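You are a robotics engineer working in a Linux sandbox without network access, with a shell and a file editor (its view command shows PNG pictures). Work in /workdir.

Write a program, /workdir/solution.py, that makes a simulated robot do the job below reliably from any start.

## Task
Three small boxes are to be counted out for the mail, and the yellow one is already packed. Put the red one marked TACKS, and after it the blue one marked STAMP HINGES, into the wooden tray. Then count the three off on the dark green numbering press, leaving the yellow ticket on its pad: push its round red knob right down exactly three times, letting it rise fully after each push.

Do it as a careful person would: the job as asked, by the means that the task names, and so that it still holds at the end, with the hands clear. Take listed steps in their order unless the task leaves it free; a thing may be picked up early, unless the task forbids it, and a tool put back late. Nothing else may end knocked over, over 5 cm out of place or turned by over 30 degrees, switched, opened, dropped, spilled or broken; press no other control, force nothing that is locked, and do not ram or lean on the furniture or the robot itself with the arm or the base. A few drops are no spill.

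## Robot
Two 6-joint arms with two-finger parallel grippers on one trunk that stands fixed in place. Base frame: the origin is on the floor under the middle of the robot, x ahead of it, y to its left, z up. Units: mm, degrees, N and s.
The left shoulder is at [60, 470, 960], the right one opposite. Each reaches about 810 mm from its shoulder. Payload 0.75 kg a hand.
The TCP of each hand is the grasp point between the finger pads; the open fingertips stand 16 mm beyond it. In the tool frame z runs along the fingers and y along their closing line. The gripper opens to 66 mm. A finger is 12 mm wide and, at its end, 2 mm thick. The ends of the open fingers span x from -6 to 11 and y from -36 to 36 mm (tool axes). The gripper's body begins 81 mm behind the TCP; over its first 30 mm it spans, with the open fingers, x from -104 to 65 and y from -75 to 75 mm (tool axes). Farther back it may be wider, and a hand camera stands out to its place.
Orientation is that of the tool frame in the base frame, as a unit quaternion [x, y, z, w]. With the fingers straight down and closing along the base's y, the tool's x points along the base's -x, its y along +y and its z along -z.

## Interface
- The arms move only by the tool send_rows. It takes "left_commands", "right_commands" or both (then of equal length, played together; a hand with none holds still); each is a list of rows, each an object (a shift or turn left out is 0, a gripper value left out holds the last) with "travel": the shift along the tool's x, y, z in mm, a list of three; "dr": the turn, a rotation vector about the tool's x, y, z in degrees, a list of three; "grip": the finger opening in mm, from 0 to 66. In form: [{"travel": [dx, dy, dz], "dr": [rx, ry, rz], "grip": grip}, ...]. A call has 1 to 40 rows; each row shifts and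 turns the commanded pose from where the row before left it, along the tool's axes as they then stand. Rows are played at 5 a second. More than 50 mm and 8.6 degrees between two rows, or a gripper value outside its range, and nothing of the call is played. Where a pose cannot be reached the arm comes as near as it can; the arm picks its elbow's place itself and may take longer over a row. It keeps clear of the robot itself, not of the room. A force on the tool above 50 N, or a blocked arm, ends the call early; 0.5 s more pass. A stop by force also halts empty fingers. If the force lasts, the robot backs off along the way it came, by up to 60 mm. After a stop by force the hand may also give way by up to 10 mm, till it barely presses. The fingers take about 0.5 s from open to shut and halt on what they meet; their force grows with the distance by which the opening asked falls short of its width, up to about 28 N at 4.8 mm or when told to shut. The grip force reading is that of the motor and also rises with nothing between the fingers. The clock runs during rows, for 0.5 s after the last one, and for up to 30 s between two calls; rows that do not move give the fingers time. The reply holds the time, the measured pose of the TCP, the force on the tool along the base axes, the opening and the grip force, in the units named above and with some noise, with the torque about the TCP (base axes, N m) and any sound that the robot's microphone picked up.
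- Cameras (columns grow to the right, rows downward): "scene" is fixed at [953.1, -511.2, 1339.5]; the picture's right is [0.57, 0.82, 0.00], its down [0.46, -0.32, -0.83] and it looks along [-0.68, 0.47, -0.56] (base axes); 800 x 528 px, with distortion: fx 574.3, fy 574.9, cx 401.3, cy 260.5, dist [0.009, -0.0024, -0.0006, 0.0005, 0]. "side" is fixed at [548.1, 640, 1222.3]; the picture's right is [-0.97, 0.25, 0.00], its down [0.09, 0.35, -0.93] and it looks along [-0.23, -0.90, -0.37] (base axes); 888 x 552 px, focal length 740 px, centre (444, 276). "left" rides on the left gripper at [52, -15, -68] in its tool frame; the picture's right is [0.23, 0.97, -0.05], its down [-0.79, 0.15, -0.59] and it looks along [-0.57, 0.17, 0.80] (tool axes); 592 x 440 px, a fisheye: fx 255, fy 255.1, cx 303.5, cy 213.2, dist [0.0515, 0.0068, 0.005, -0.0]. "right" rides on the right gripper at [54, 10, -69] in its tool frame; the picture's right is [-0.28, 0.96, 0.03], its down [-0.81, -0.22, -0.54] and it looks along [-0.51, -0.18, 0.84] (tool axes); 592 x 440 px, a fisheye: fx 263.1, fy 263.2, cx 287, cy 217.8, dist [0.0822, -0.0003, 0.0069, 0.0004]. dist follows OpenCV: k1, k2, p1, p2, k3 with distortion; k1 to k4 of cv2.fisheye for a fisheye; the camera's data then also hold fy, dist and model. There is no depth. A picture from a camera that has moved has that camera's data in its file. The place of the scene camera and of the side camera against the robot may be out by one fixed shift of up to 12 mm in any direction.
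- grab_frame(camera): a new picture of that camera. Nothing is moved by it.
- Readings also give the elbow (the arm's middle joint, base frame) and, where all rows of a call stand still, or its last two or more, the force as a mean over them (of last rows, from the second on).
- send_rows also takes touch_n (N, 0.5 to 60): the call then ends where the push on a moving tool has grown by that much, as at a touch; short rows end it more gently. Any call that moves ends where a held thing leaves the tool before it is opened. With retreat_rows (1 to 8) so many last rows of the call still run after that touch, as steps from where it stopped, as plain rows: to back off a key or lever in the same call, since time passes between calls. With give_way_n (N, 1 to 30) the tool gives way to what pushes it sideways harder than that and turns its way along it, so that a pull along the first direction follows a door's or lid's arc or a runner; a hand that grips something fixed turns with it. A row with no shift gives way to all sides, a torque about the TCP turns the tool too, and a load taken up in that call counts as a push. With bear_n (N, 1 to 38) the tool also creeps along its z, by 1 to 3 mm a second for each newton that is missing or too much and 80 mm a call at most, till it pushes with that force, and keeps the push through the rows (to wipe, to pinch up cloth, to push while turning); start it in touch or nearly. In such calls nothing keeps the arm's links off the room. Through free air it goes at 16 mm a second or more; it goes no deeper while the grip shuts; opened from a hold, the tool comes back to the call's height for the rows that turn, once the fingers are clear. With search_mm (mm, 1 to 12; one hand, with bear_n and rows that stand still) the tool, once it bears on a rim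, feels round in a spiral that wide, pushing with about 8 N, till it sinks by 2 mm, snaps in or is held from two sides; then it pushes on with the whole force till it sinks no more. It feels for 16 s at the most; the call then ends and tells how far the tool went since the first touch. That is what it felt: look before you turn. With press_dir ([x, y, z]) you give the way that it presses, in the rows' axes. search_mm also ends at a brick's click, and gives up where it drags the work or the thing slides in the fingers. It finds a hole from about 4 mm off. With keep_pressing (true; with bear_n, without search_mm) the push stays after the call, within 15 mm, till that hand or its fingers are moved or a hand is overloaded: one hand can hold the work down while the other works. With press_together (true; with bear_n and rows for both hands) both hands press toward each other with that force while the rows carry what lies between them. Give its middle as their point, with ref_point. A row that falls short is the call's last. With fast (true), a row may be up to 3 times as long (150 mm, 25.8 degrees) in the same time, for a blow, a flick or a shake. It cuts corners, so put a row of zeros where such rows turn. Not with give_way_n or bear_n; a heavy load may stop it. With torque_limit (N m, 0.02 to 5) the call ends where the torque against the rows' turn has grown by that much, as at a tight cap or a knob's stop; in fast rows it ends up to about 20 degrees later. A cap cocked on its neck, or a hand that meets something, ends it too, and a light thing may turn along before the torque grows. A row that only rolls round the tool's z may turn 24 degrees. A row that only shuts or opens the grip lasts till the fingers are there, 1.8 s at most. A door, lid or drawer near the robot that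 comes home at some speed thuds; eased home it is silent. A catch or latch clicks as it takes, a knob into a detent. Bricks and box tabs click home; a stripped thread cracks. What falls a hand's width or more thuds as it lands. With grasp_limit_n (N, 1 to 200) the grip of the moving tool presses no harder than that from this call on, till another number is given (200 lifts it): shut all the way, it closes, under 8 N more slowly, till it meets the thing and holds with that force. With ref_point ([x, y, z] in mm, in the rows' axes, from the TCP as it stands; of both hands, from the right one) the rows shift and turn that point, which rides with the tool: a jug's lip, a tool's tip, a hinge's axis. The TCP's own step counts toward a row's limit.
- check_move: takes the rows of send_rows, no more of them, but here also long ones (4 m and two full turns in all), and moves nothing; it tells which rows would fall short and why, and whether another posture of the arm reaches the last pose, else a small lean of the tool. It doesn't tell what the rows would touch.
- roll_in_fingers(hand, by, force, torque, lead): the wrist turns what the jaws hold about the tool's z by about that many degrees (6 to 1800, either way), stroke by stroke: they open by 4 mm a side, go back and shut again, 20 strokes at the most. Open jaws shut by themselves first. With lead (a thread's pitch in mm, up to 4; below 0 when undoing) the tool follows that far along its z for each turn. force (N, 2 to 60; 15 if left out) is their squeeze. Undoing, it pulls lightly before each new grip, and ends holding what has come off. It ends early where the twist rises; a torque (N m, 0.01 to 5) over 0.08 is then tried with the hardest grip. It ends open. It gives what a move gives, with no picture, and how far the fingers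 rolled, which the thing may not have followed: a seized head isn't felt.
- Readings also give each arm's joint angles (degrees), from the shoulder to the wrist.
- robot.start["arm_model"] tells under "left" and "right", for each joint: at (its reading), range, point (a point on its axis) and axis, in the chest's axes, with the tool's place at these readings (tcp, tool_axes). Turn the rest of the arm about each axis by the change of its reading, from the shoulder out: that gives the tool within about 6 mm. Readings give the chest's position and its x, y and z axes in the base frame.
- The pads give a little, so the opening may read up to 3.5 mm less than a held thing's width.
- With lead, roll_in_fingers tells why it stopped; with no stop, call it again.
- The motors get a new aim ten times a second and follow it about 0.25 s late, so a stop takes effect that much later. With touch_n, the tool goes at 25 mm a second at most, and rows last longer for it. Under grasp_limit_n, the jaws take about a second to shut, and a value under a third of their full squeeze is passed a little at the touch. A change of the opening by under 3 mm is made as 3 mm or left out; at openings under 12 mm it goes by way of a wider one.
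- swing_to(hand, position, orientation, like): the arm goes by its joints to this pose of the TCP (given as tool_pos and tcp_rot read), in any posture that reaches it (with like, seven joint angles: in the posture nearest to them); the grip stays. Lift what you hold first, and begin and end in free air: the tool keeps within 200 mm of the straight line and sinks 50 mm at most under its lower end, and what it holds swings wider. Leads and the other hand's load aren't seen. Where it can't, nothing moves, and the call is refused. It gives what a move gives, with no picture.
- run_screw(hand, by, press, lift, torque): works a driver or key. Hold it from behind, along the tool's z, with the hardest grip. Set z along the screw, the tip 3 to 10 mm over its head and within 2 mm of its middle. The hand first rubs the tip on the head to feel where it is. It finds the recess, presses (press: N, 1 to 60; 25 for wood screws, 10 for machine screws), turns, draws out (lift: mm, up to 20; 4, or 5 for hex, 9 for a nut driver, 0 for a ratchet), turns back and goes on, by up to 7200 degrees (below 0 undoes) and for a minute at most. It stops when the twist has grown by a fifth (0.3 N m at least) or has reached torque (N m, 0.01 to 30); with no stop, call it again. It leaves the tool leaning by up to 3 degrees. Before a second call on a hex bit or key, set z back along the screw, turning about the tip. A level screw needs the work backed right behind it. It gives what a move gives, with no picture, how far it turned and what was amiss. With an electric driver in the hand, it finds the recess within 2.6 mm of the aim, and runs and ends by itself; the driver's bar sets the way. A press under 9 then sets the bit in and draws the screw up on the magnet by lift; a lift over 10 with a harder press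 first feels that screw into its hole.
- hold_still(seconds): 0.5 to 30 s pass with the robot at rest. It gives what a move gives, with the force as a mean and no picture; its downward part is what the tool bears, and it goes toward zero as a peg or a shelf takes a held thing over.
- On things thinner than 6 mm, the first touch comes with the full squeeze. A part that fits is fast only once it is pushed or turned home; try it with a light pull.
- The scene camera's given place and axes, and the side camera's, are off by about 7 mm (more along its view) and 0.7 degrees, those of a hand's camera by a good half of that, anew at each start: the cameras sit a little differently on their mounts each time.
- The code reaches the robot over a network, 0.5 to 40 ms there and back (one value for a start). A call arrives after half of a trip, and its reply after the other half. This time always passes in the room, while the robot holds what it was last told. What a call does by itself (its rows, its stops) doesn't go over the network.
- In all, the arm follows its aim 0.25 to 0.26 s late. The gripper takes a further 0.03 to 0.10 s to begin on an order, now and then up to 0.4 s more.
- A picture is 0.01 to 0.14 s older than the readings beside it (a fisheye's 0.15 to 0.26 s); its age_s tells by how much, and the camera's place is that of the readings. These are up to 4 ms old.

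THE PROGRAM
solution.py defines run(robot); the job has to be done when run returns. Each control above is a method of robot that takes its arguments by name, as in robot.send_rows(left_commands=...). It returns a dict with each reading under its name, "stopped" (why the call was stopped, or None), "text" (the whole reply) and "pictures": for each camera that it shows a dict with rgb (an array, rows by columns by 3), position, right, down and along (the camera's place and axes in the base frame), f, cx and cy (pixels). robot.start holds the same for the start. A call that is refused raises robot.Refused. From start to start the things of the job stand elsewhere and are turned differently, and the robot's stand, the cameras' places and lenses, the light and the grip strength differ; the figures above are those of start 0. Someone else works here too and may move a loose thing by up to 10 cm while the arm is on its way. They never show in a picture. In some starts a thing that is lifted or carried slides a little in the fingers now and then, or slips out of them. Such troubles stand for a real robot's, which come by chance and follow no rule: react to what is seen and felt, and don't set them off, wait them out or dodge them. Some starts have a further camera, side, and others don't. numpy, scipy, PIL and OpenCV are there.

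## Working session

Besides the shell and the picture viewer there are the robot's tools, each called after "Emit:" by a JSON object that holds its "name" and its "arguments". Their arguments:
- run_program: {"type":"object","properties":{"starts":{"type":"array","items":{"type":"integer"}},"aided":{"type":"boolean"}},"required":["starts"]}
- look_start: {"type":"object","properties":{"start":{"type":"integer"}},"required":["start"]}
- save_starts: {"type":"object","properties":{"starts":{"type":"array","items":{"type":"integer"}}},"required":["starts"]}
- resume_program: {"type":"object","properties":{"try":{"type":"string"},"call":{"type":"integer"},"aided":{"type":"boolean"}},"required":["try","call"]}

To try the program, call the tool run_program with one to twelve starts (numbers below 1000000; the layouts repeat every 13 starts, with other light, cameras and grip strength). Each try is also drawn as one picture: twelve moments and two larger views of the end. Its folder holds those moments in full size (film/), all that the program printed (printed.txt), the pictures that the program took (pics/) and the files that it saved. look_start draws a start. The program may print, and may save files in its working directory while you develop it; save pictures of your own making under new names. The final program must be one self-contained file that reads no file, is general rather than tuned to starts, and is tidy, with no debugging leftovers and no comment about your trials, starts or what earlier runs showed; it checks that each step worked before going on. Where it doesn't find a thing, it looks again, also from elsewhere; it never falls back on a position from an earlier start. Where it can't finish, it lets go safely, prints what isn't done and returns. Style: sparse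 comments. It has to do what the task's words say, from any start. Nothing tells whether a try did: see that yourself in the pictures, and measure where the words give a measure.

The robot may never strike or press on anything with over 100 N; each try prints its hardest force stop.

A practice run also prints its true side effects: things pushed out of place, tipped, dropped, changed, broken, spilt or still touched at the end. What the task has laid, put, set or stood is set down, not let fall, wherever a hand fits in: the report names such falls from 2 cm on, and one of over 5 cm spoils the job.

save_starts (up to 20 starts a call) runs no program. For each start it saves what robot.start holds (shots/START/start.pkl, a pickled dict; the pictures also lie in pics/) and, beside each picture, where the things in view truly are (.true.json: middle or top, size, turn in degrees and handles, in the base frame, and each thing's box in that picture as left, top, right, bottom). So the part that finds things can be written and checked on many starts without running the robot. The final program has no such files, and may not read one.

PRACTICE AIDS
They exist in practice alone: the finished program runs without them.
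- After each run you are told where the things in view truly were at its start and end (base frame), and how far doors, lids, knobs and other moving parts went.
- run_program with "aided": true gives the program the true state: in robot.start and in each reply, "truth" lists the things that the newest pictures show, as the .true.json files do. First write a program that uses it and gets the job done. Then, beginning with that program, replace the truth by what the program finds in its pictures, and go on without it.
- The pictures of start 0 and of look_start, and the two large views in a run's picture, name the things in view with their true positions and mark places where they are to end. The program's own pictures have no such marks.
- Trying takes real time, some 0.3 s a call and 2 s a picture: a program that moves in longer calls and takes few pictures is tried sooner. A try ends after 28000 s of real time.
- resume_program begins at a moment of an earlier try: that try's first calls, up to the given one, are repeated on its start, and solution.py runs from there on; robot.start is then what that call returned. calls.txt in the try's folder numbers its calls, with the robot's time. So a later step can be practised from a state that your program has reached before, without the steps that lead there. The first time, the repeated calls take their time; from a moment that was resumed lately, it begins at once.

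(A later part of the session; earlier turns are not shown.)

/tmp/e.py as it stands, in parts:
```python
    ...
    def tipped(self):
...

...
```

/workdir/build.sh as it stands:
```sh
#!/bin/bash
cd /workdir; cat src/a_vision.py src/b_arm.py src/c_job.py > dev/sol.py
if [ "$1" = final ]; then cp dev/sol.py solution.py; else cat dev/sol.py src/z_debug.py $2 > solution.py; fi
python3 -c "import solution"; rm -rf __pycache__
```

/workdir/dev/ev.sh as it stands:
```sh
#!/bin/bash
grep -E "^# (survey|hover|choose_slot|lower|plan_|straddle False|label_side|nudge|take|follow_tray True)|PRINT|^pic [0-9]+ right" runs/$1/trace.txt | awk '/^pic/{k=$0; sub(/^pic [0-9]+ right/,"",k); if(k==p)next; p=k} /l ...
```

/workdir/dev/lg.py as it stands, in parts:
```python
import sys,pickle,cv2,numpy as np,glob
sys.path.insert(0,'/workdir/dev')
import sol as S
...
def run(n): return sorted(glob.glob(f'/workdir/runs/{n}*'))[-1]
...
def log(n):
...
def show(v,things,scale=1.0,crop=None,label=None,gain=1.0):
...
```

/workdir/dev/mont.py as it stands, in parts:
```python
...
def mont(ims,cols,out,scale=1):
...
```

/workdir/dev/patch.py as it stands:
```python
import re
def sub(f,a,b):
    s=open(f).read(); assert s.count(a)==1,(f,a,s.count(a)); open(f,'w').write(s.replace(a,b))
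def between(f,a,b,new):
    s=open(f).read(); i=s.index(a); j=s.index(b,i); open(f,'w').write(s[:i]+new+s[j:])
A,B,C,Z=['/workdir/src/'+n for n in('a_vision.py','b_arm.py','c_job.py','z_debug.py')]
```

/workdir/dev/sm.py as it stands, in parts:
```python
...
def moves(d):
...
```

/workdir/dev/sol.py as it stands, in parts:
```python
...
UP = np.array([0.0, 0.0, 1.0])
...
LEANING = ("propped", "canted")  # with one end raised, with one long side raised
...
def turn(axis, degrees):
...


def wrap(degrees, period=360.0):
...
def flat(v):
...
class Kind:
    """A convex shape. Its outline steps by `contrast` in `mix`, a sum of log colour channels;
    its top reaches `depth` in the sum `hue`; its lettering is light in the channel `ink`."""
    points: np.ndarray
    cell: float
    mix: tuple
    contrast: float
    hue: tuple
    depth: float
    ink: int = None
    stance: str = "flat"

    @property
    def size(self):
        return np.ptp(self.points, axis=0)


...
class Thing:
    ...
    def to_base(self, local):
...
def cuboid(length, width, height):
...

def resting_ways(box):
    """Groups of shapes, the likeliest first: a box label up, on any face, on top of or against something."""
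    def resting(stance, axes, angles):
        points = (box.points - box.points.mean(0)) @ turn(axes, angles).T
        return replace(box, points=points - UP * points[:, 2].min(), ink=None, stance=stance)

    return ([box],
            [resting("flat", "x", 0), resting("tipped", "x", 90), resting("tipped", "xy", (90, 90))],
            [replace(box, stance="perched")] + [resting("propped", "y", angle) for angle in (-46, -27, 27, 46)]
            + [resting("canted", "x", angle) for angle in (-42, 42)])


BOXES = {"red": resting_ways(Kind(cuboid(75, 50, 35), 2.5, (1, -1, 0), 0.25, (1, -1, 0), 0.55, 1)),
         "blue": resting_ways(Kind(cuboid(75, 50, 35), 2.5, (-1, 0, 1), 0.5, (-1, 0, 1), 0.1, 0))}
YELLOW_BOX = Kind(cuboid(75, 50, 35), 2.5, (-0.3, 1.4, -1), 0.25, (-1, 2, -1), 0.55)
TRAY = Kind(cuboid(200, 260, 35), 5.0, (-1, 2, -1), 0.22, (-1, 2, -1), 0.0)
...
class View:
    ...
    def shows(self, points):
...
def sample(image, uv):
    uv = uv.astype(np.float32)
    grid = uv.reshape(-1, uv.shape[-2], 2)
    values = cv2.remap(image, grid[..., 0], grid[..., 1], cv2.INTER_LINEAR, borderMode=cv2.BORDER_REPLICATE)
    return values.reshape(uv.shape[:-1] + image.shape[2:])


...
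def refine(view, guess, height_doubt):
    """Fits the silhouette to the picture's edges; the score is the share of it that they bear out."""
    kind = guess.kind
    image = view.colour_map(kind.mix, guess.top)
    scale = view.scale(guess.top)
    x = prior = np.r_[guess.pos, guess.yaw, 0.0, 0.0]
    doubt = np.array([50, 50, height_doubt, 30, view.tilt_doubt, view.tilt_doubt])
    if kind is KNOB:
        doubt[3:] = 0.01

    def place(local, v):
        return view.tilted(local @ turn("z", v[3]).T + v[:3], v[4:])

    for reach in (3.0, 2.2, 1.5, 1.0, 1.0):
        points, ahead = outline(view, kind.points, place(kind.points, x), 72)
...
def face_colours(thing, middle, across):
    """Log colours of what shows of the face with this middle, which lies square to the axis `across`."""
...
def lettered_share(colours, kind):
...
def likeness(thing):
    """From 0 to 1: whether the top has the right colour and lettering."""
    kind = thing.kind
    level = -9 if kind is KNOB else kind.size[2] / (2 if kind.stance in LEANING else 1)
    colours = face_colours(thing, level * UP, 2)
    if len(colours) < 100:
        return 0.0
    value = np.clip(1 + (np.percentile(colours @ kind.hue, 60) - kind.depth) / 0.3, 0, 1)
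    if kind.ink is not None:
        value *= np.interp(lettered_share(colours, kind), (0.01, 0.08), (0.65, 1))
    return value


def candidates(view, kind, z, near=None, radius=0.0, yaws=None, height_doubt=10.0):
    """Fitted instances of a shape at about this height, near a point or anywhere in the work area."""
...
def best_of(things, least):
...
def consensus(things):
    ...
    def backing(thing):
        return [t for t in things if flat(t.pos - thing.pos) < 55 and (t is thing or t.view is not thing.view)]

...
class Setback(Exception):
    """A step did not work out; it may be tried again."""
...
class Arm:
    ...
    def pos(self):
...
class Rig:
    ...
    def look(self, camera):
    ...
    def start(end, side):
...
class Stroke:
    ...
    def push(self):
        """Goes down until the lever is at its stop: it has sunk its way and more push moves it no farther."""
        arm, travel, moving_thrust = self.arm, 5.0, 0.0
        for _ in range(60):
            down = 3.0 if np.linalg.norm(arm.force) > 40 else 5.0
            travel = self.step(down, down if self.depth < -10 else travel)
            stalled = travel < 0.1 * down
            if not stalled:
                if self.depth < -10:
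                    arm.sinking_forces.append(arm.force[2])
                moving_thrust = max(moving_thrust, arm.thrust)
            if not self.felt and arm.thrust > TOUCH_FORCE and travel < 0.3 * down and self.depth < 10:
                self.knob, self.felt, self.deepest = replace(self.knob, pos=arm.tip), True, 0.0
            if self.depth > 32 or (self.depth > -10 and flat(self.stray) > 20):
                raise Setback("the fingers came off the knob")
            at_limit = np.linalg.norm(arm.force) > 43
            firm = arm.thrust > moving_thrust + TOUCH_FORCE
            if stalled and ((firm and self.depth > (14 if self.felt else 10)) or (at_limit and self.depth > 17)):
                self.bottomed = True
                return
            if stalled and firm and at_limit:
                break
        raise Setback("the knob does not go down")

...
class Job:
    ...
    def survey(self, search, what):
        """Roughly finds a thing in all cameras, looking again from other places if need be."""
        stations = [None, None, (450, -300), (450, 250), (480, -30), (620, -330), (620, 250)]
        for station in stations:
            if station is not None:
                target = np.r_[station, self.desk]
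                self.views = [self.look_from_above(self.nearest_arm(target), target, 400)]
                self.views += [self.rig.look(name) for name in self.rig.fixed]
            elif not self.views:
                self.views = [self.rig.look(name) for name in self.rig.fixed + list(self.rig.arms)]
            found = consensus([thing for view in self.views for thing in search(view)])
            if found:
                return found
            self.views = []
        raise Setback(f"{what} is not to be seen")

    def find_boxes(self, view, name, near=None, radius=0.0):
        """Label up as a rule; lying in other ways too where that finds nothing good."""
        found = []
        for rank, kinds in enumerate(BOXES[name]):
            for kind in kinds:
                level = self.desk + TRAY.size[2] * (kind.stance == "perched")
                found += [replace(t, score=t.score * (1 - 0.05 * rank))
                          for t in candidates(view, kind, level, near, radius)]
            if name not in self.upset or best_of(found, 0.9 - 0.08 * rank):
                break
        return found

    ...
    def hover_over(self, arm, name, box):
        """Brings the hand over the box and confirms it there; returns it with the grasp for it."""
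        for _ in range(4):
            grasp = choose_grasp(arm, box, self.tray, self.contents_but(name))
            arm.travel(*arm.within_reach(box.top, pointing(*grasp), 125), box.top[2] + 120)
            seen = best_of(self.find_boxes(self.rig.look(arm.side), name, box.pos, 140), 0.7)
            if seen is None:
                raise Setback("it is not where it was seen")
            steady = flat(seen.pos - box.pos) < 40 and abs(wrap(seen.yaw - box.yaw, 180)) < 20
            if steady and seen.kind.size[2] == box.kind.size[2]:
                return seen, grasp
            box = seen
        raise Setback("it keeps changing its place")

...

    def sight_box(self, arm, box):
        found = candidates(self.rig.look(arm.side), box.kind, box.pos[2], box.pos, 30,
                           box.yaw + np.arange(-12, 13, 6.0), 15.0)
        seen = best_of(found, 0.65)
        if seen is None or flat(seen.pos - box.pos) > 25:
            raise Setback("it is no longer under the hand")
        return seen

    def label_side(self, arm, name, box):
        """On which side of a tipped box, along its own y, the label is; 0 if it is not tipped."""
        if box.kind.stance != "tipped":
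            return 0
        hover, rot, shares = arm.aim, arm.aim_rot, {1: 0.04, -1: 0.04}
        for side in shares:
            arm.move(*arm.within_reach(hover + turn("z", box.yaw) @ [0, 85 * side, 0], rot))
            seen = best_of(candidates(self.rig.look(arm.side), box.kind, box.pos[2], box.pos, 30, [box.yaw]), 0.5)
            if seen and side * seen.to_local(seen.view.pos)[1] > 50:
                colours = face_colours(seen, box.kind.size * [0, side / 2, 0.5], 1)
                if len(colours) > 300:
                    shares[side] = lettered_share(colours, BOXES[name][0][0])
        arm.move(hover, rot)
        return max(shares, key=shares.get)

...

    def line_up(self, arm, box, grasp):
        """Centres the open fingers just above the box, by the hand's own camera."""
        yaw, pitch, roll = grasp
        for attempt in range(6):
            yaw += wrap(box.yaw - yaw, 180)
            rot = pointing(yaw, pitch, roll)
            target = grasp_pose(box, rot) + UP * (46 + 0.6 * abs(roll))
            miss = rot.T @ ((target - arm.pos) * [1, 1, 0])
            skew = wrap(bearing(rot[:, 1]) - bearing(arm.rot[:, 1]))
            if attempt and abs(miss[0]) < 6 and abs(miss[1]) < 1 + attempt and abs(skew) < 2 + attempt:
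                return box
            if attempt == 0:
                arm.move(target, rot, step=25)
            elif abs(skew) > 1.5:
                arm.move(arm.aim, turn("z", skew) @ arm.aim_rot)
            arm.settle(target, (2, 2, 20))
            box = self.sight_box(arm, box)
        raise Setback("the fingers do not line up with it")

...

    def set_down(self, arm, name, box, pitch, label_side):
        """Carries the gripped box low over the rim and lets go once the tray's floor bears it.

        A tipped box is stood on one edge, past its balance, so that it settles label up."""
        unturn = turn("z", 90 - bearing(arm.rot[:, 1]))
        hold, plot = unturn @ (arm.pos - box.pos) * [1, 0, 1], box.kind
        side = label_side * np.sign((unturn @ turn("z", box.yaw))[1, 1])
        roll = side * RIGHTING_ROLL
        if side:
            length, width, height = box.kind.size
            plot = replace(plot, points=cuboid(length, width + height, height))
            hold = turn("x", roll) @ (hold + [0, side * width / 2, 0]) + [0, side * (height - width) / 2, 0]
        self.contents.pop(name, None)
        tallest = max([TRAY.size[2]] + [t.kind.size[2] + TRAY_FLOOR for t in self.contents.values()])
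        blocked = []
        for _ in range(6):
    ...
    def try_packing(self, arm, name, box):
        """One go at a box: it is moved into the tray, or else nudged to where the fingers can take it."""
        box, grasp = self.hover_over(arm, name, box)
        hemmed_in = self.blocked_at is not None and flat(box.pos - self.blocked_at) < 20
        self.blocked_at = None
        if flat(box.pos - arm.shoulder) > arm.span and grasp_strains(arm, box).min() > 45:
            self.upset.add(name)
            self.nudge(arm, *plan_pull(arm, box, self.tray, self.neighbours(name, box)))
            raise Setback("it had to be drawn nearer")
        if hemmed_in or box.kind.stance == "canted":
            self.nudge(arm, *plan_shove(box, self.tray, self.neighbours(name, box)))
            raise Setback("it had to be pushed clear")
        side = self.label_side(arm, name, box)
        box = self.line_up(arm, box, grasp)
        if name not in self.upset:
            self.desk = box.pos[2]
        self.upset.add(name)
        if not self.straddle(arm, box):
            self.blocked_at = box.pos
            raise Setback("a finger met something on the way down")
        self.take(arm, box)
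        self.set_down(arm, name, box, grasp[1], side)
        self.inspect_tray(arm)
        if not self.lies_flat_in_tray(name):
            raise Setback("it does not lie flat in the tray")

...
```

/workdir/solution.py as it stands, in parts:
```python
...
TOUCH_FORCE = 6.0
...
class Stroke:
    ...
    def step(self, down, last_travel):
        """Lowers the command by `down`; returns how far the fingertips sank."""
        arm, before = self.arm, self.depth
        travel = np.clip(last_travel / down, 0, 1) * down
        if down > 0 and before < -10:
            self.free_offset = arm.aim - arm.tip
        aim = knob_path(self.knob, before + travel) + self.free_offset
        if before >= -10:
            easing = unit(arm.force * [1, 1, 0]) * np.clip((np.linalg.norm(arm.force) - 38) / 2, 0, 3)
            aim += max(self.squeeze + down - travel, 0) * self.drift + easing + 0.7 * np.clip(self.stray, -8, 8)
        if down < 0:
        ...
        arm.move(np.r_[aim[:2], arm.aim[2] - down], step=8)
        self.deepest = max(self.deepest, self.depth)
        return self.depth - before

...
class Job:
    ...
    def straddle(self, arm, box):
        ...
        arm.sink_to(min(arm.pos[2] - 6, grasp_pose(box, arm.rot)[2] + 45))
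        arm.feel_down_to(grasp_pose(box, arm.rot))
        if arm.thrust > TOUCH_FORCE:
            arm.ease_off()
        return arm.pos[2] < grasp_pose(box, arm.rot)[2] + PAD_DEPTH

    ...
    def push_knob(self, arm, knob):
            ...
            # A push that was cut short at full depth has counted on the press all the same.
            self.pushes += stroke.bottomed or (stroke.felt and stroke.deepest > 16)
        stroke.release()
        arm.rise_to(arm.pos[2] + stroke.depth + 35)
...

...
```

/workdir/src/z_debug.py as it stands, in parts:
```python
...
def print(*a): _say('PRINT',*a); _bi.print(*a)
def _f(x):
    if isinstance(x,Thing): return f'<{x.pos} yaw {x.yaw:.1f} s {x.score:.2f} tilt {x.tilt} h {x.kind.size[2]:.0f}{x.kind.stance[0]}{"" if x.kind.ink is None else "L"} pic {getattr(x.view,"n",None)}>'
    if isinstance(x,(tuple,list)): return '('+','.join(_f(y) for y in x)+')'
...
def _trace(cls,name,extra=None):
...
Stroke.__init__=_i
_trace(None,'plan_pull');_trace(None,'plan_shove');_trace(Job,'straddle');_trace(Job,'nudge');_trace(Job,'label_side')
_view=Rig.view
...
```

View /workdir/view/m.png

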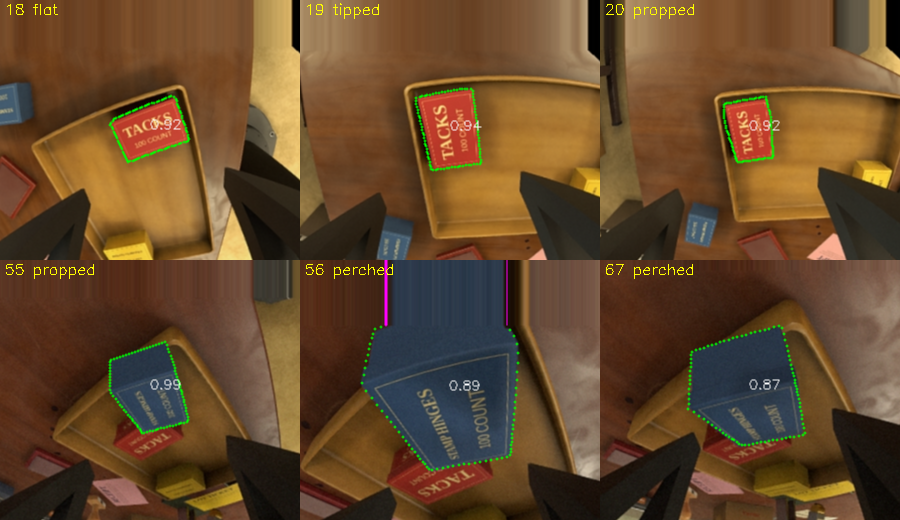

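```bash
cd /workdir && export OMP_NUM_THREADS=1; python3 - <<'E'
import sys; sys.path.insert(0,'/workdir/dev')
from patch import *
sub(A,'''    ink: int = None
    stance''','''    ink: int = None
    label_up: bool = True
    stance''')
sub(A,"ink=None, stance=stance)","label_up=False, stance=stance)")
sub(A,'''    if kind.ink is not None:
        value *= np.interp(lettered_share(colours, kind), (0.01, 0.08), (0.65, 1))
''','''    if kind.ink is not None and kind.stance not in LEANING:
        share = lettered_share(colours, kind)
        value *= np.interp(share, (0.01, 0.08), (0.65, 1)) if kind.label_up else np.interp(share, (0.04, 0.1), (1, 0.75))
''')
sub(A,'''    kind = guess.kind
    image =''','''    kind = guess.kind
    if kind.stance == "perched":
        view = copy.copy(view)
        view.pivot, view.tilt_doubt = guess.top, 10.0  # the box itself may lie aslant
    image =''')
sub(A,"(t is thing or t.view is not thing.view)]","(t is thing or t.view.rgb is not thing.view.rgb)]")
sub(C,"lettered_share(colours, BOXES[name][0][0])","lettered_share(colours, box.kind)")
between(C,"        for rank, kinds in enumerate","        return found\n\n    def find_knobs",'''        for kinds, credit, enough in zip(BOXES[name], (1.0, 0.95, 0.86), (0.9, 0.84, 0.0)):
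            for kind in kinds:
                level = self.desk + TRAY.size[2] * (kind.stance == "perched")
                found += [replace(t, score=credit * t.score) for t in candidates(view, kind, level, near, radius)]
            if name not in self.upset or best_of(found, enough):
                break
''')
sub(C,'''            steady = flat(seen.pos - box.pos) < 40 and abs(wrap(seen.yaw - box.yaw, 180)) < 20
            if steady and seen.kind.size[2] == box.kind.size[2]:
''','''            if flat(seen.pos - box.pos) < 40 and abs(wrap(seen.yaw - box.yaw, 180)) < 20:
''')
between(C,"    def sight_box","    def label_side",'''    def sight_box(self, arm, name, box):
        view = self.rig.look(arm.side)
        seen = best_of(candidates(view, box.kind, box.pos[2], box.pos, 30, box.yaw + np.arange(-12, 13, 6.0), 15.0), 0.65)
        if seen is None and name in self.upset:
            seen = best_of(self.find_boxes(view, name, box.pos, 30), 0.7)
        if seen is None or flat(seen.pos - box.pos) > 25 or abs(wrap(seen.yaw - box.yaw, 180)) > 25:
            raise Setback("it is no longer under the hand")
        return seen

''')
sub(C,"def line_up(self, arm, box, grasp):","def line_up(self, arm, name, box, grasp):")
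sub(C,"box = self.sight_box(arm, box)","box = self.sight_box(arm, name, box)")
sub(C,'''        side = self.label_side(arm, name, box)
        box = self.line_up(arm, box, grasp)
''','''        label = self.label_direction(arm, box)
        box = self.line_up(arm, name, box, grasp)
''')
sub(C,"self.set_down(arm, name, box, grasp[1], side)","self.set_down(arm, name, box, grasp[1], label if box.kind.stance == \"tipped\" else UP)")
sub(C,'''    def label_side(self, arm, name, box):
        """On which side of a tipped box, along its own y, the label is; 0 if it is not tipped."""
        if box.kind.stance != "tipped":
            return 0
''','''    def label_direction(self, arm, box):
        """The way the label faces; a tipped box is looked at from both sides."""
        if box.kind.stance != "tipped":
            return UP
''')
sub(C,"        return max(shares, key=shares.get)","        return turn(\"z\", box.yaw) @ [0, max(shares, key=shares.get), 0]")
sub(C,"def set_down(self, arm, name, box, pitch, label_side):","def set_down(self, arm, name, box, pitch, label):")
sub(C,'''        side = label_side * np.sign((unturn @ turn("z", box.yaw))[1, 1])
''','''        side = round((unturn @ label)[1])
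''')
sub(Z,"_trace(Job,'label_side')","_trace(Job,'label_direction')")
E
sed -i 's/label_side|/label_direction|/; s|/label_side 0|/label_direction .0. 0. 1|' dev/ev.sh; ./build.sh; cat > dev/stance.py <<'E'
import sys,glob,re; sys.path.insert(0,'/workdir/dev')
from lg import *
from multiprocessing import Pool
def one(n):
    out=[]; txt=open(run(n)+'/trace.txt').read()
    for i in sorted(set(int(x) for x in re.findall(r'# (?:hover_over|inspect_tray)[^>]*pic (\d+)>',txt))):
        v=view(n,i); T=[b for b in v.e['truth'] or [] if b['name']=='supply box']
        tr=[b for b in log(n)[0]['truth'] if b['name']=='supply box']; desk=min(b['centre'][2] for b in tr)-17.5
        j=S.Job.__new__(S.Job); j.desk=desk; j.upset={'red','blue'}
        for b in T:
            c=np.array(b['centre'])
            if S.flat(c-v.pivot)>200 or not v.shows(c[None])[0]: continue
            t=S.best_of([t for k in S.BOXES for t in j.find_boxes(v,k,c,45) if S.flat(t.pos-c)<50],0.6)
            if t is None and b['tilt']<5: continue
            true='flat' if b['tilt']<5 and c[2]<desk+25 else 'tipped' if abs(b['tilt']-90)<5 else f"odd{b['tilt']}"
            out.append((n,i,true,t.kind.stance if t else None,round(t.score,2) if t else 0))
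    return out
if __name__=='__main__':
    R=sum(Pool(8).map(one,[d.split('/')[-1] for a in sys.argv[1:] for d in sorted(glob.glob(f'/workdir/runs/{a}*'))]),[])
    from collections import Counter; print(Counter((r[2],r[3]) for r in R))
    print('tipped scores',np.percentile([r[4] for r in R if r[2]=='tipped'],[0,10,50])*100)
    for r in R:
        if r[2]!=r[3] and not r[2].startswith('odd'): print(r)
E
nproc; time python3 dev/stance.py 014 017
```

```text
1
Counter({('flat', 'flat'): 130, ('tipped', 'tipped'): 24, ('odd15', 'flat'): 6, ('tipped', 'flat'): 5, ('odd15', 'perched'): 5, ('odd4', 'flat'): 3, ('odd0', 'flat'): 3, ('odd19', 'flat'): 3, ('odd19', 'perched'): 3, ('odd0', 'perched'): 2, ('flat', 'propped'): 2, ('tipped', None): 1, ('odd4', 'perched'): 1, ('tipped', 'canted'): 1, ('odd26', 'flat'): 1, ('odd26', 'propped'): 1})
tipped scores [ 0. 69. 74.]
('014_start13', 18, 'tipped', None, 0)
('014_start3', 21, 'tipped', 'canted', np.float64(0.74))
('014_start6', 20, 'tipped', 'flat', np.float64(0.73))
('014_start6', 29, 'tipped', 'flat', np.float64(0.7))
('017_start121', 57, 'flat', 'propped', np.float64(0.66))
('017_start122', 25, 'tipped', 'flat', np.float64(0.75))
('017_start122', 52, 'flat', 'propped', np.float64(0.61))
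('017_start123', 14, 'tipped', 'flat', np.float64(0.74))
('017_start123', 17, 'tipped', 'flat', np.float64(0.69))
real	0m43.208s
user	1m17.619s
sys	0m1.038s
```

```bash
cd /workdir && export OMP_NUM_THREADS=1; python3 - <<'E'
import sys; sys.path.insert(0,'dev')
from lg import *
ims=[]
for n,i in (('014_start13',18),('014_start3',24),('014_start3',25),('014_start3',26),('014_start3',50),('017_start123',17)):
    v=view(n,i); b=[b for b in v.e['truth'] if b['name']=='supply box' and b['tilt']>80][0]; c=np.array(b['centre'])
    t=S.best_of([t for k in S.BOXES for t in S.candidates(v,S.BOXES[k][1][1],c[2]-25,c,45)],0)
    print(n,i,round(t.score,2),round(S.lettered_share(S.face_colours(t,50*S.UP,2),t.kind),2))
    ims.append(show(v,[t],.9,(220,200),str(i),1.3))
mont(ims,6,'view/m.png')
E
```

```text
014_start13 18 0.59 0.32
014_start3 24 0.67 0.29
014_start3 25 0.71 0.3
014_start3 26 0.62 0.34
014_start3 50 0.98 0.0
017_start123 17 0.65 0.32
```

View /workdir/view/m.png

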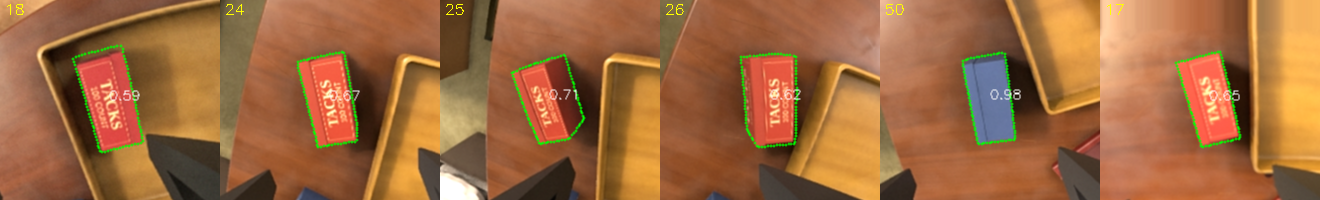

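```bash
cd /workdir && export OMP_NUM_THREADS=1; python3 - <<'E'
import sys; sys.path.insert(0,'/workdir/dev')
from patch import *
sub(A,"    label_up: bool = True\n","    lettered: bool = None  # whether its top is; None where it may be or not\n")
between(A,"def resting_ways","YELLOW_BOX",'''def resting_ways(box):
    """Groups of shapes, the likeliest first: a box label up, on another face, on top of or against something."""
    def resting(stance, axes, angles, lettered=None):
        points = (box.points - box.points.mean(0)) @ turn(axes, angles).T
        return replace(box, points=points - UP * points[:, 2].min(), lettered=lettered, stance=stance)

    return ([resting("flat", "x", 0, True)],
            [resting("flat", "x", 180), resting("tipped", "x", 90), resting("tipped", "xy", (90, 90), False)],
            [resting("perched", "x", 0, True)] + [resting("propped", "y", angle) for angle in (-46, -27, 27, 46)]
            + [resting("canted", "x", angle) for angle in (-42, 42)])


BOXES = {"red": resting_ways(Kind(cuboid(75, 50, 35), 2.5, (1, -1, 0), 0.25, (1, -1, 0), 0.55, 1)),
         "blue": resting_ways(Kind(cuboid(75, 50, 35), 2.5, (-1, 0, 1), 0.5, (-1, 0, 1), 0.1, 0))}
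''')
between(A,"    if kind.ink is not None and","    return value",'''    if kind.lettered is not None:
        value *= np.interp(lettered_share(colours, kind), (0.01, 0.08), (0.65, 1) if kind.lettered else (1, 0.75))
''')
sub(Z,'"" if x.kind.ink is None else "L"','"L" if x.kind.lettered else ""')
E
./build.sh; python3 dev/stance.py 014 017
```

```text
Counter({('flat', 'flat'): 130, ('tipped', 'tipped'): 30, ('odd15', 'flat'): 6, ('odd15', 'perched'): 5, ('odd4', 'flat'): 3, ('odd0', 'flat'): 3, ('odd19', 'flat'): 3, ('odd19', 'perched'): 3, ('odd0', 'perched'): 2, ('flat', 'propped'): 2, ('odd4', 'perched'): 1, ('tipped', 'flat'): 1, ('odd26', 'flat'): 1, ('odd26', 'propped'): 1})
tipped scores [74. 76. 93.]
('017_start121', 57, 'flat', 'propped', np.float64(0.66))
('017_start122', 52, 'flat', 'propped', np.float64(0.61))
('017_start123', 14, 'tipped', 'flat', np.float64(0.74))
```

```bash
cd /workdir && export OMP_NUM_THREADS=1; python3 - <<'E'
import sys; sys.path.insert(0,'/workdir/dev')
from patch import *
sub(C,'''        self.deepest = max(self.deepest, self.depth)
''','''        if arm.thrust > TOUCH_FORCE:
            self.deepest = max(self.deepest, self.depth)
''')
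sub(C,"self.pushes += stroke.bottomed or (stroke.felt and stroke.deepest > 16)\n","self.pushes += int(stroke.bottomed or stroke.deepest > 15)\n        print(f\"push {self.pushes}: at its stop {stroke.depth:.0f} mm down\")\n")
E
./build.sh final; awk 'length>120{print FILENAME": "FNR": "length}' solution.py; python3 -m pyflakes solution.py 2>&1 | head; python3 - <<'E'
import re,ast
s=open('/workdir/solution.py').read(); t=ast.parse(s)
names=[n.name for n in ast.walk(t) if isinstance(n,(ast.FunctionDef,ast.ClassDef))]+[x.id for n in t.body if isinstance(n,ast.Assign) for x in n.targets]
print([n for n in names if len(re.findall(r'\b'+n+r'\b',s))<2]); print(len(s.splitlines())); print([l.strip() for l in s.splitlines() if '#' in l and '-----' not in l])
E
```

```text
solution.py: 1071: 122
python3.13: No module named pyflakes
['run']
1355
['USUAL_DESK = 730.0  # only seeds the search; heights are measured', 'LEVER = np.array([54.0, 61.0])  # the raised knob, ahead of and above its pivot', 'LEANING = ("propped", "canted")  # with one end raised, with one long side raised', 'lettered: bool = None  # whether its top is; None where it may be or not', 'view.pivot, view.tilt_doubt = guess.top, 10.0  # the box itself may lie aslant', 'self.wait(0.5)  # pictures are older than the readings', 'PAD = np.array([3.0, 0.0, 6.0])  # middle of the part of the pads that holds a box', 'self.knob = replace(knob, pos=knob.pos + 3 * UP)  # the flat fingertips meet its slanting top early', 'aim += turn("z", self.knob.yaw) @ [4.0, 0, 0]  # the joints\' friction turns round', 'self.upset = set()  # boxes that may no longer lie label up', 'self.blocked_at = None  # where the fingers last failed to get round a box', 'length = min(length, 25)  # if they rest on its top, a longer drag would tip it',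 'if height < 28:  # it may have slid down in the fingers; a rim or a box is higher still', '# A push that was cut short at full depth has counted on the press all the same.']
```

```bash
cd /workdir && python3 - <<'E'
import sys; sys.path.insert(0,'/workdir/dev')
from patch import *
sub(C,'''        view = self.rig.look(arm.side)
        seen = best_of(candidates(view, box.kind, box.pos[2], box.pos, 30, box.yaw + np.arange(-12, 13, 6.0), 15.0), 0.65)
''','''        view, yaws = self.rig.look(arm.side), box.yaw + np.arange(-12, 13, 6.0)
        seen = best_of(candidates(view, box.kind, box.pos[2], box.pos, 30, yaws, 15.0), 0.65)
''')
E
cat > dev/x_wall.py <<'E'


# dev: set each box down against the tray's outer wall first
_cs=choose_slot; _st={'n':set(),'go':None}; _sd=Job.set_down
def _sd2(self,arm,name,box,*a):
    _st['go']=self if name not in _st['n'] else None; _st['n'].add(name)
    return _sd(self,arm,name,box,*a)
def choose_slot(arm,tray,*a):
    j=_st['go']
    if j is None: return _cs(arm,tray,*a)
    t=[t for t in j.rig.robot.start['truth'] if t['name']=='outgoing mail tray' and 'centre' in t][0]
    T=Thing(TRAY,np.array(t['centre']),wrap(t['yaw'],180))
    return T.to_base([0,-158,0]),T.yaw
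Job.set_down=_sd2
E
./build.sh dev dev/x_wall.py
```

```text
(no output)
```

Emit:
{"name": "run_program", "arguments": {"starts": [131,139], "aided": true}}

```text
start 131: the program ran to its end; ended at 370 s after 385 calls; force stops 0; side effects: none; picture: runs/018_start131/film.png
truly, at the start (base frame, mm): supply box middle [324.0, -172.0, 741.0], turned -95.0 degrees; outgoing mail tray top [502.0, 16.0, 727.0], turned -165.0 degrees; supply box middle [629.0, -237.0, 741.0], turned -3.0 degrees; numbering press knob middle [498.0, 266.0, 798.0], turned to -0.0 degrees (shut 0.0, open 18.0); supply box middle [521.0, 120.0, 745.0], turned -165.0 degrees; outgoing mail tray middle [502.0, 16.0, 741.0], turned -165.0 degrees; lot ticket middle [468.0, 263.0, 736.0], turned -174.0 degrees; numbering press middle [501.0, 267.0, 766.0], turned -84.0 degrees; receipt card middle [644.0, 189.0, 724.0], turned -87.0 degrees
truly, at the end (base frame, mm): supply box middle [528.0, -15.0, 745.0], turned -137.0 degrees; outgoing mail tray top [495.0, 41.0, 727.0], turned -168.0 degrees; supply box middle [472.0, 51.0, 745.0], turned 72.0 degrees; numbering press knob middle [498.0, 266.0, 798.0], turned to -0.0 degrees (shut 0.0, open 18.0); lot ticket middle [469.0, 263.0, 736.0], turned -174.0 degrees; numbering press middle [502.0, 266.0, 766.0], turned -84.0 degrees
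truly, parts that move: numbering press knob turns from 0 (shut) to 18 (open) degrees: -0 at the start, -0 to 16.8 on the way, -0 at the end; desk right top drawer slides from 0 (shut) to 360 (open) mm: 0 at the start, 0 to 0 on the way, 0 at the end; desk right second drawer slides from 0 (shut) to 360 (open) mm: 0 at the start, 0 to 0 on the way, 0 at the end; postal scale tare key slides from 0 (shut) to 3 (open) mm: -0 at the start, -0 to -0 on the way, -0 at the end; postage printer print key slides from 0 (shut) to 3 (open) mm: -0 at the start, -0 to -0 on the way, -0 at the end
red box: it does not lie flat in the tray
red box: a finger met something on the way down
red box: it had to be pushed clear
blue box: it does not lie flat in the tray
push 1: at its stop 20 mm down
push 2: at its stop 20 mm down
push 3: at its stop 20 mm down
Done: both boxes packed and the knob pushed three times.

start 139: the program ran to its end; ended at 395 s after 394 calls; force stops 0; side effects: none; picture: runs/018_start139/film.png
truly, at the start (base frame, mm): supply box middle [320.0, -290.0, 751.0], turned -28.0 degrees; outgoing mail tray top [441.0, -102.0, 738.0], turned 177.0 degrees; supply box middle [571.0, -301.0, 751.0], turned 138.0 degrees; numbering press knob middle [442.0, 149.0, 809.0], turned to -0.0 degrees (shut 0.0, open 18.0); supply box middle [491.0, -9.0, 755.0], turned 177.0 degrees; lot ticket middle [413.0, 155.0, 747.0], turned 169.0 degrees; outgoing mail tray middle [441.0, -102.0, 751.0], turned 177.0 degrees; numbering press middle [446.0, 148.0, 777.0], turned -101.0 degrees; receipt card middle [629.0, 41.0, 735.0], turned -85.0 degrees
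truly, at the end (base frame, mm): supply box middle [429.0, -81.0, 755.0], turned 26.0 degrees; outgoing mail tray top [444.0, -88.0, 738.0], turned 178.0 degrees; supply box middle [497.0, -151.0, 755.0], turned 176.0 degrees; numbering press knob middle [442.0, 149.0, 809.0], turned to -0.0 degrees (shut 0.0, open 18.0); lot ticket middle [413.0, 154.0, 747.0], turned 169.0 degrees; bookplate card middle [574.0, 406.0, 735.0], turned -126.0 degrees; numbering press middle [446.0, 148.0, 777.0], turned -101.0 degrees
truly, parts that move: numbering press knob turns from 0 (shut) to 18 (open) degrees: -0 at the start, -0 to 16.8 on the way, -0 at the end; desk right top drawer slides from 0 (shut) to 360 (open) mm: 0 at the start, 0 to 0 on the way, 0 at the end; desk right second drawer slides from 0 (shut) to 360 (open) mm: 0 at the start, 0 to 0 on the way, 0 at the end; postage printer print key slides from 0 (shut) to 3 (open) mm: -0 at the start, -0 to -0 on the way, -0 at the end
red box: it does not lie flat in the tray
red box: a finger met something on the way down
red box: it had to be pushed clear
blue box: it does not lie flat in the tray
push 1: at its stop 20 mm down
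press: the fingers came off the knob
push 2: at its stop 20 mm down
push 3: at its stop 20 mm down
Done: both boxes packed and the knob pushed three times.
```

```bash
cd /workdir && python3 dev/sm.py 018_start139; awk '/PRINT push 1/{p=1} p{print} /PRINT press/{exit}' runs/018_start139/trace.txt | tail -32 | grep -v "^pic" | cut -c1-190 | sed -E 's/ +/ /g; s/res \[[^]]*\] g 0.0//; s/sq .*stray/stray/; s/(# step.*) F .*/\1/'
```

```text
018_start139 res [-2.  0. -2.] [5. 4. 7.] touch ['11.3', '1.6', '-3.8', '0.5'] cpu 82.
    3 d20.4 F30 L28 felt[-1.  0.  1.] k((16.8),)[507. 136.] | d20.1 F31 L29 felt[-2.  0.  0.] k((16.8),)[507. 136.] | d19.6 F30 L30 felt[-1. -1. -1.] k((16.8),)[507. 136.]
PRINT push 1: at its stop 20 mm down
 mv l 319.6 2 [431.9 138.1 871.4] err [ 7.5 -0.3 21. ] F [-8.2 11. 12. ]  spare 133 [(15.9, [507.0, 136.0, 809.0])] 
# step -1.6 depth 18.8 stray [-0.1 1.7]
 mv l 320.5 2 [435.3 137. 878.6] err [ 6.2 -0.1 18.2] F [-7.2 9.3 8.3]  spare 127 [(9.9, [507.0, 136.0, 809.0])] 
# step -7.2 depth 11.6 stray [-1.6 1.2]
 mv l 321.5 2 [441.2 135.7 886. ] err [ 1.9 -0.9 15.6] F [-12.3 12.4 8.4]  spare 117 [(3.9, [507.0, 136.0, 809.0])] 
# step -7.4 depth 4.2 stray [-2.2 0.7]
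 mv l 322.4 2 [445.3 134.9 890. ] err [-1. -1.1 9.6] F [-16.1 12.6 4.5]  spare 110 [(-0.0, [507.0, 136.0, 809.0])] 
# step -4.0 depth 0.2 stray [-2.5 0.5]
 mv l 323.3 2 [447.3 133.1 894.5] err [-2.3 -1.7 4.1] F [-15.9 12.8 -1.1]  spare 104 [(-0.0, [507.0, 136.0, 809.0])] 
# step -4.5 depth -4.3 stray [-2.6 -0.9]
 mv l 324.3 2 [446.3 135.3 916.6] err [ -3.3 0.5 -20.6] F [-1. 0.6 -9.8]  spare 92 [(-0.0, [507.0, 136.0, 809.0])] 
 mv l 325.0 1 [446.6 135.5 925.9] err [ -3. 0.7 -19.9] F [-0.7 -0.4 -8.5]  spare 89 [(-0.0, [507.0, 136.0, 809.0])] 
# sight_knob <[449.3 134.5 870.5] yaw 353.3 s 0.89 tilt [-0. -0.] h 23f pic 80> 
 mv l 327.0 2 [461.7 133.9 930.3] err [-4.7 2. 3.6] F [-15.6 13.4 -2.2]  spare 82 [(-0.0, [507.0, 136.0, 809.0])] 
# sight_knob <[449.2 133.1 871.1] yaw 353.3 s 0.90 tilt [-0. -0.] h 23f pic 81> 
 mv l 328.9 1 [464.6 131.4 925.7] err [-3.5 2. 4. ] F [-16.1 13.6 -2.1]  spare 80 [(-0.0, [507.0, 136.0, 809.0])] 
# step 4.4 depth -35.4 stray [0.6 0.3]
 mv l 329.6 1 [466.8 129.4 925. ] err [1.3 0.1 8.3] F [ 4.4 -2.6 6.9]  spare 80 [(-0.0, [507.0, 136.0, 809.0])] 
# step 0.7 depth -34.7 stray [ 3.3 -1.9]
 mv l 330.3 1 [466.6 129.6 917.8] err [-0.6 1.1 6.1] F [-10.8 9.2 1.2]  spare 80 [(-0.0, [507.0, 136.0, 809.0])] 
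# step 7.2 depth 7.2 stray [ 6.8 -0.5]
 mv l 331.3 2 [453.9 129.7 896.5] err [ -0.1 0.5 -10.2] F [ 16.8 -14. -0.5]  spare 90 [(-0.0, [507.0, 136.0, 809.0])] 
# step 21.3 depth 28.5 stray [ 3.5 -1.3]
 mv l 332.0 1 [450.6 130.7 889.5] err [ -0.6 0.6 -12.2] F [ 19.2 -14.9 -0.5]  spare 95 [(-0.0, [507.0, 136.0, 809.0])] 
# step 7.0 depth 35.5 stray [ 0.1 -0.3]
PRINT press: the fingers came off the knob
```

```bash
cd /workdir && python3 - <<'E'
import sys; sys.path.insert(0,'/workdir/dev')
from patch import *
sub(C,"travel < 0.3 * down and self.depth < 10:","travel < 0.3 * down and abs(self.depth) < 9:")
sub(C,'''            at_limit = np.linalg.norm(arm.force) > 43
            firm = arm.thrust > moving_thrust + TOUCH_FORCE
''','''            at_limit = np.linalg.norm(arm.force) > 43
            near_limit = at_limit or (np.linalg.norm(arm.force) > 35 and self.depth > 18)
            firm = arm.thrust > moving_thrust + TOUCH_FORCE * (1 if near_limit else 2)
''')
E
./build.sh; grep -n "76\.[0-9] s\|75\.[0-9] s" runs/011_start5/calls.txt | head -3
```

```text
71:71 75.0 s send_rows
72:72 76.0 s send_rows
182:182 175.6 s hold_still
```

Emit:
{"name": "resume_program", "arguments": {"try": "011_start5", "call": 72, "aided": true}}

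```text
start 5: the program ran to its end; ended at 274 s after 225 calls; force stops 0; side effects: none; picture: runs/019_start5/film.png
truly, at the start (base frame, mm): supply box middle [639.0, -257.0, 739.0], turned -81.0 degrees; outgoing mail tray top [460.0, -96.0, 726.0], turned 179.0 degrees; supply box middle [499.0, -349.0, 739.0], turned -72.0 degrees; numbering press knob middle [466.0, 178.0, 797.0], turned to -0.0 degrees (shut 0.0, open 18.0); supply box middle [507.0, -2.0, 743.0], turned 179.0 degrees; lot ticket middle [439.0, 166.0, 735.0], turned -156.0 degrees; outgoing mail tray middle [460.0, -96.0, 739.0], turned 179.0 degrees; numbering press middle [470.0, 179.0, 765.0], turned -66.0 degrees; receipt card middle [629.0, 80.0, 723.0], turned -88.0 degrees; ink pad middle [666.0, -110.0, 729.0], turned -76.0 degrees
truly, at the end (base frame, mm): supply box middle [438.0, -75.0, 743.0], turned -121.0 degrees; outgoing mail tray top [460.0, -96.0, 726.0], turned 179.0 degrees; supply box middle [479.0, -160.0, 743.0], turned 13.0 degrees; numbering press knob middle [466.0, 177.0, 797.0], turned to -0.0 degrees (shut 0.0, open 18.0); lot ticket middle [439.0, 166.0, 735.0], turned -156.0 degrees; bookplate card middle [558.0, 440.0, 723.0], turned -67.0 degrees; numbering press middle [470.0, 179.0, 765.0], turned -66.0 degrees
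truly, parts that move: numbering press knob turns from 0 (shut) to 18 (open) degrees: -0 at the start, -0 to 16.8 on the way, -0 at the end; desk right top drawer slides from 0 (shut) to 360 (open) mm: 0 at the start, 0 to 0 on the way, 0 at the end; postage printer print key slides from 0 (shut) to 3 (open) mm: -0 at the start, -0 to -0 on the way, -0 at the end; postal scale tare key slides from 0 (shut) to 3 (open) mm: -0 at the start, -0 to -0 on the way, -0 at the end; desk right second drawer slides from 0 (shut) to 360 (open) mm: 37.4 at the start, 37.4 to 37.4 on the way, 37.4 at the end
push 1: at its stop 20 mm down
push 2: at its stop 20 mm down
push 3: at its stop 20 mm down
Done: both boxes packed and the knob pushed three times.
```

```bash
cd /workdir && python3 - <<'E'
import sys,glob,re; sys.path.insert(0,'dev')
from sm import *
# free-air force jumps while sinking with a box or open fingers, and mid-stroke stalls
mid=[];n=0
for d in sorted(glob.glob('runs/01[2-8]*')+glob.glob('runs/00[89]*')):
    try: L=list(moves(d))
    except Exception: continue
    last=prev=None; down=True
    for l in L:
        if isinstance(l,dict): prev,last=last,l
        elif l.startswith('# push'): down=False
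        elif l.startswith('# sight_knob'): down=True
        elif l.startswith('# step') and down and last['knob'] is not None:
            tr=float(l.split()[2]); k=last['knob'][0]
            if 3<k<16.3:
                n+=1
                if tr<1.2: mid.append((d[5:],tr,k,round(last['F'][2]-prev['F'][2])))
print(n,len(mid)); print(*[f"{a}:{b}/{c}/{e}" for a,b,c,e in mid])
E
```

```text
503 15
008_start1:-0.6/3.1/0 008_start1:0.2/11.6/2 008_start1:-0.1/11.7/2 008_start5:0.1/3.8/3 008_start5:0.0/4.0/3 008_start5:0.1/8.1/4 008_start5:-0.3/8.1/0 008_start6:-0.3/6.6/5 008_start6:-0.8/5.9/2 008_start6:0.2/5.5/2 008_start6:-0.5/4.9/3 009_start10:1.1/13.1/2 009_start10:0.9/12.0/1 015_start101:0.9/4.3/2 017_start126:1.1/3.5/3
```

```bash
cd /workdir && grep swing runs/019_start5/calls.txt; grep -c "out of reach" runs/019_start5/trace.txt; python3 dev/sm.py 019; python3 - <<'E'
import sys; sys.path.insert(0,'dev')
from lg import *
for i,e in enumerate(log('019_start5')):
    r=e['read']
    if e['cam']=='right' and i<14: print(i,r['time_s'],r['right_joint angles'][4:],end='; ')
E
```

```text
86 89.4 s swing_to
1
019_start5 res [ -4.  -3. -12.] [ 6.  4. 11.] touch ['-3.8', '0.1'] cpu 8.3
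    3 d20.0 F27 L22 felt-- k((16.8),)[527. 204.] | d20.0 F27 L22 felt-- k((16.8),)[527. 204.] | d20.0 F27 L22 felt-- k((16.8),)[527. 204.]
1 78.1 [175.2, -43.0, -175.2]; 3 80.8 [175.2, -43.0, -175.2]; 4 84.2 [175.5, -52.1, -175.5]; 6 97.3 [0.2, 81.1, 0.2]; 7 100.3 [0.1, 81.4, 0.0]; 8 104.3 [15.5, 63.4, -92.6]; 9 107.6 [14.4, 62.1, -86.9]; 10 110.3 [14.2, 63.3, -86.7]; 11 112.8 [14.2, 64.1, -86.7]; 12 145.0 [0.1, 81.3, -0.1]; 
```

```bash
cd /workdir && ./build.sh final && cp solution.py dev/final_v1.py && tail -12 solution.py
```

```text
                print(f"while withdrawing: {setback}")


def run(robot):
    job = Job(robot)
    if all(job.pack(name) for name in BOXES):
        job.count_off(3)
    job.withdraw()
    undone = [f"the {name} box is not in the tray" for name in BOXES if name not in job.packed]
    if job.pushes < 3:
        undone.append(f"the knob was pushed {job.pushes} of 3 times")
    print("Not done: " + "; ".join(undone) if undone else "Done: both boxes packed and the knob pushed three times.")
```

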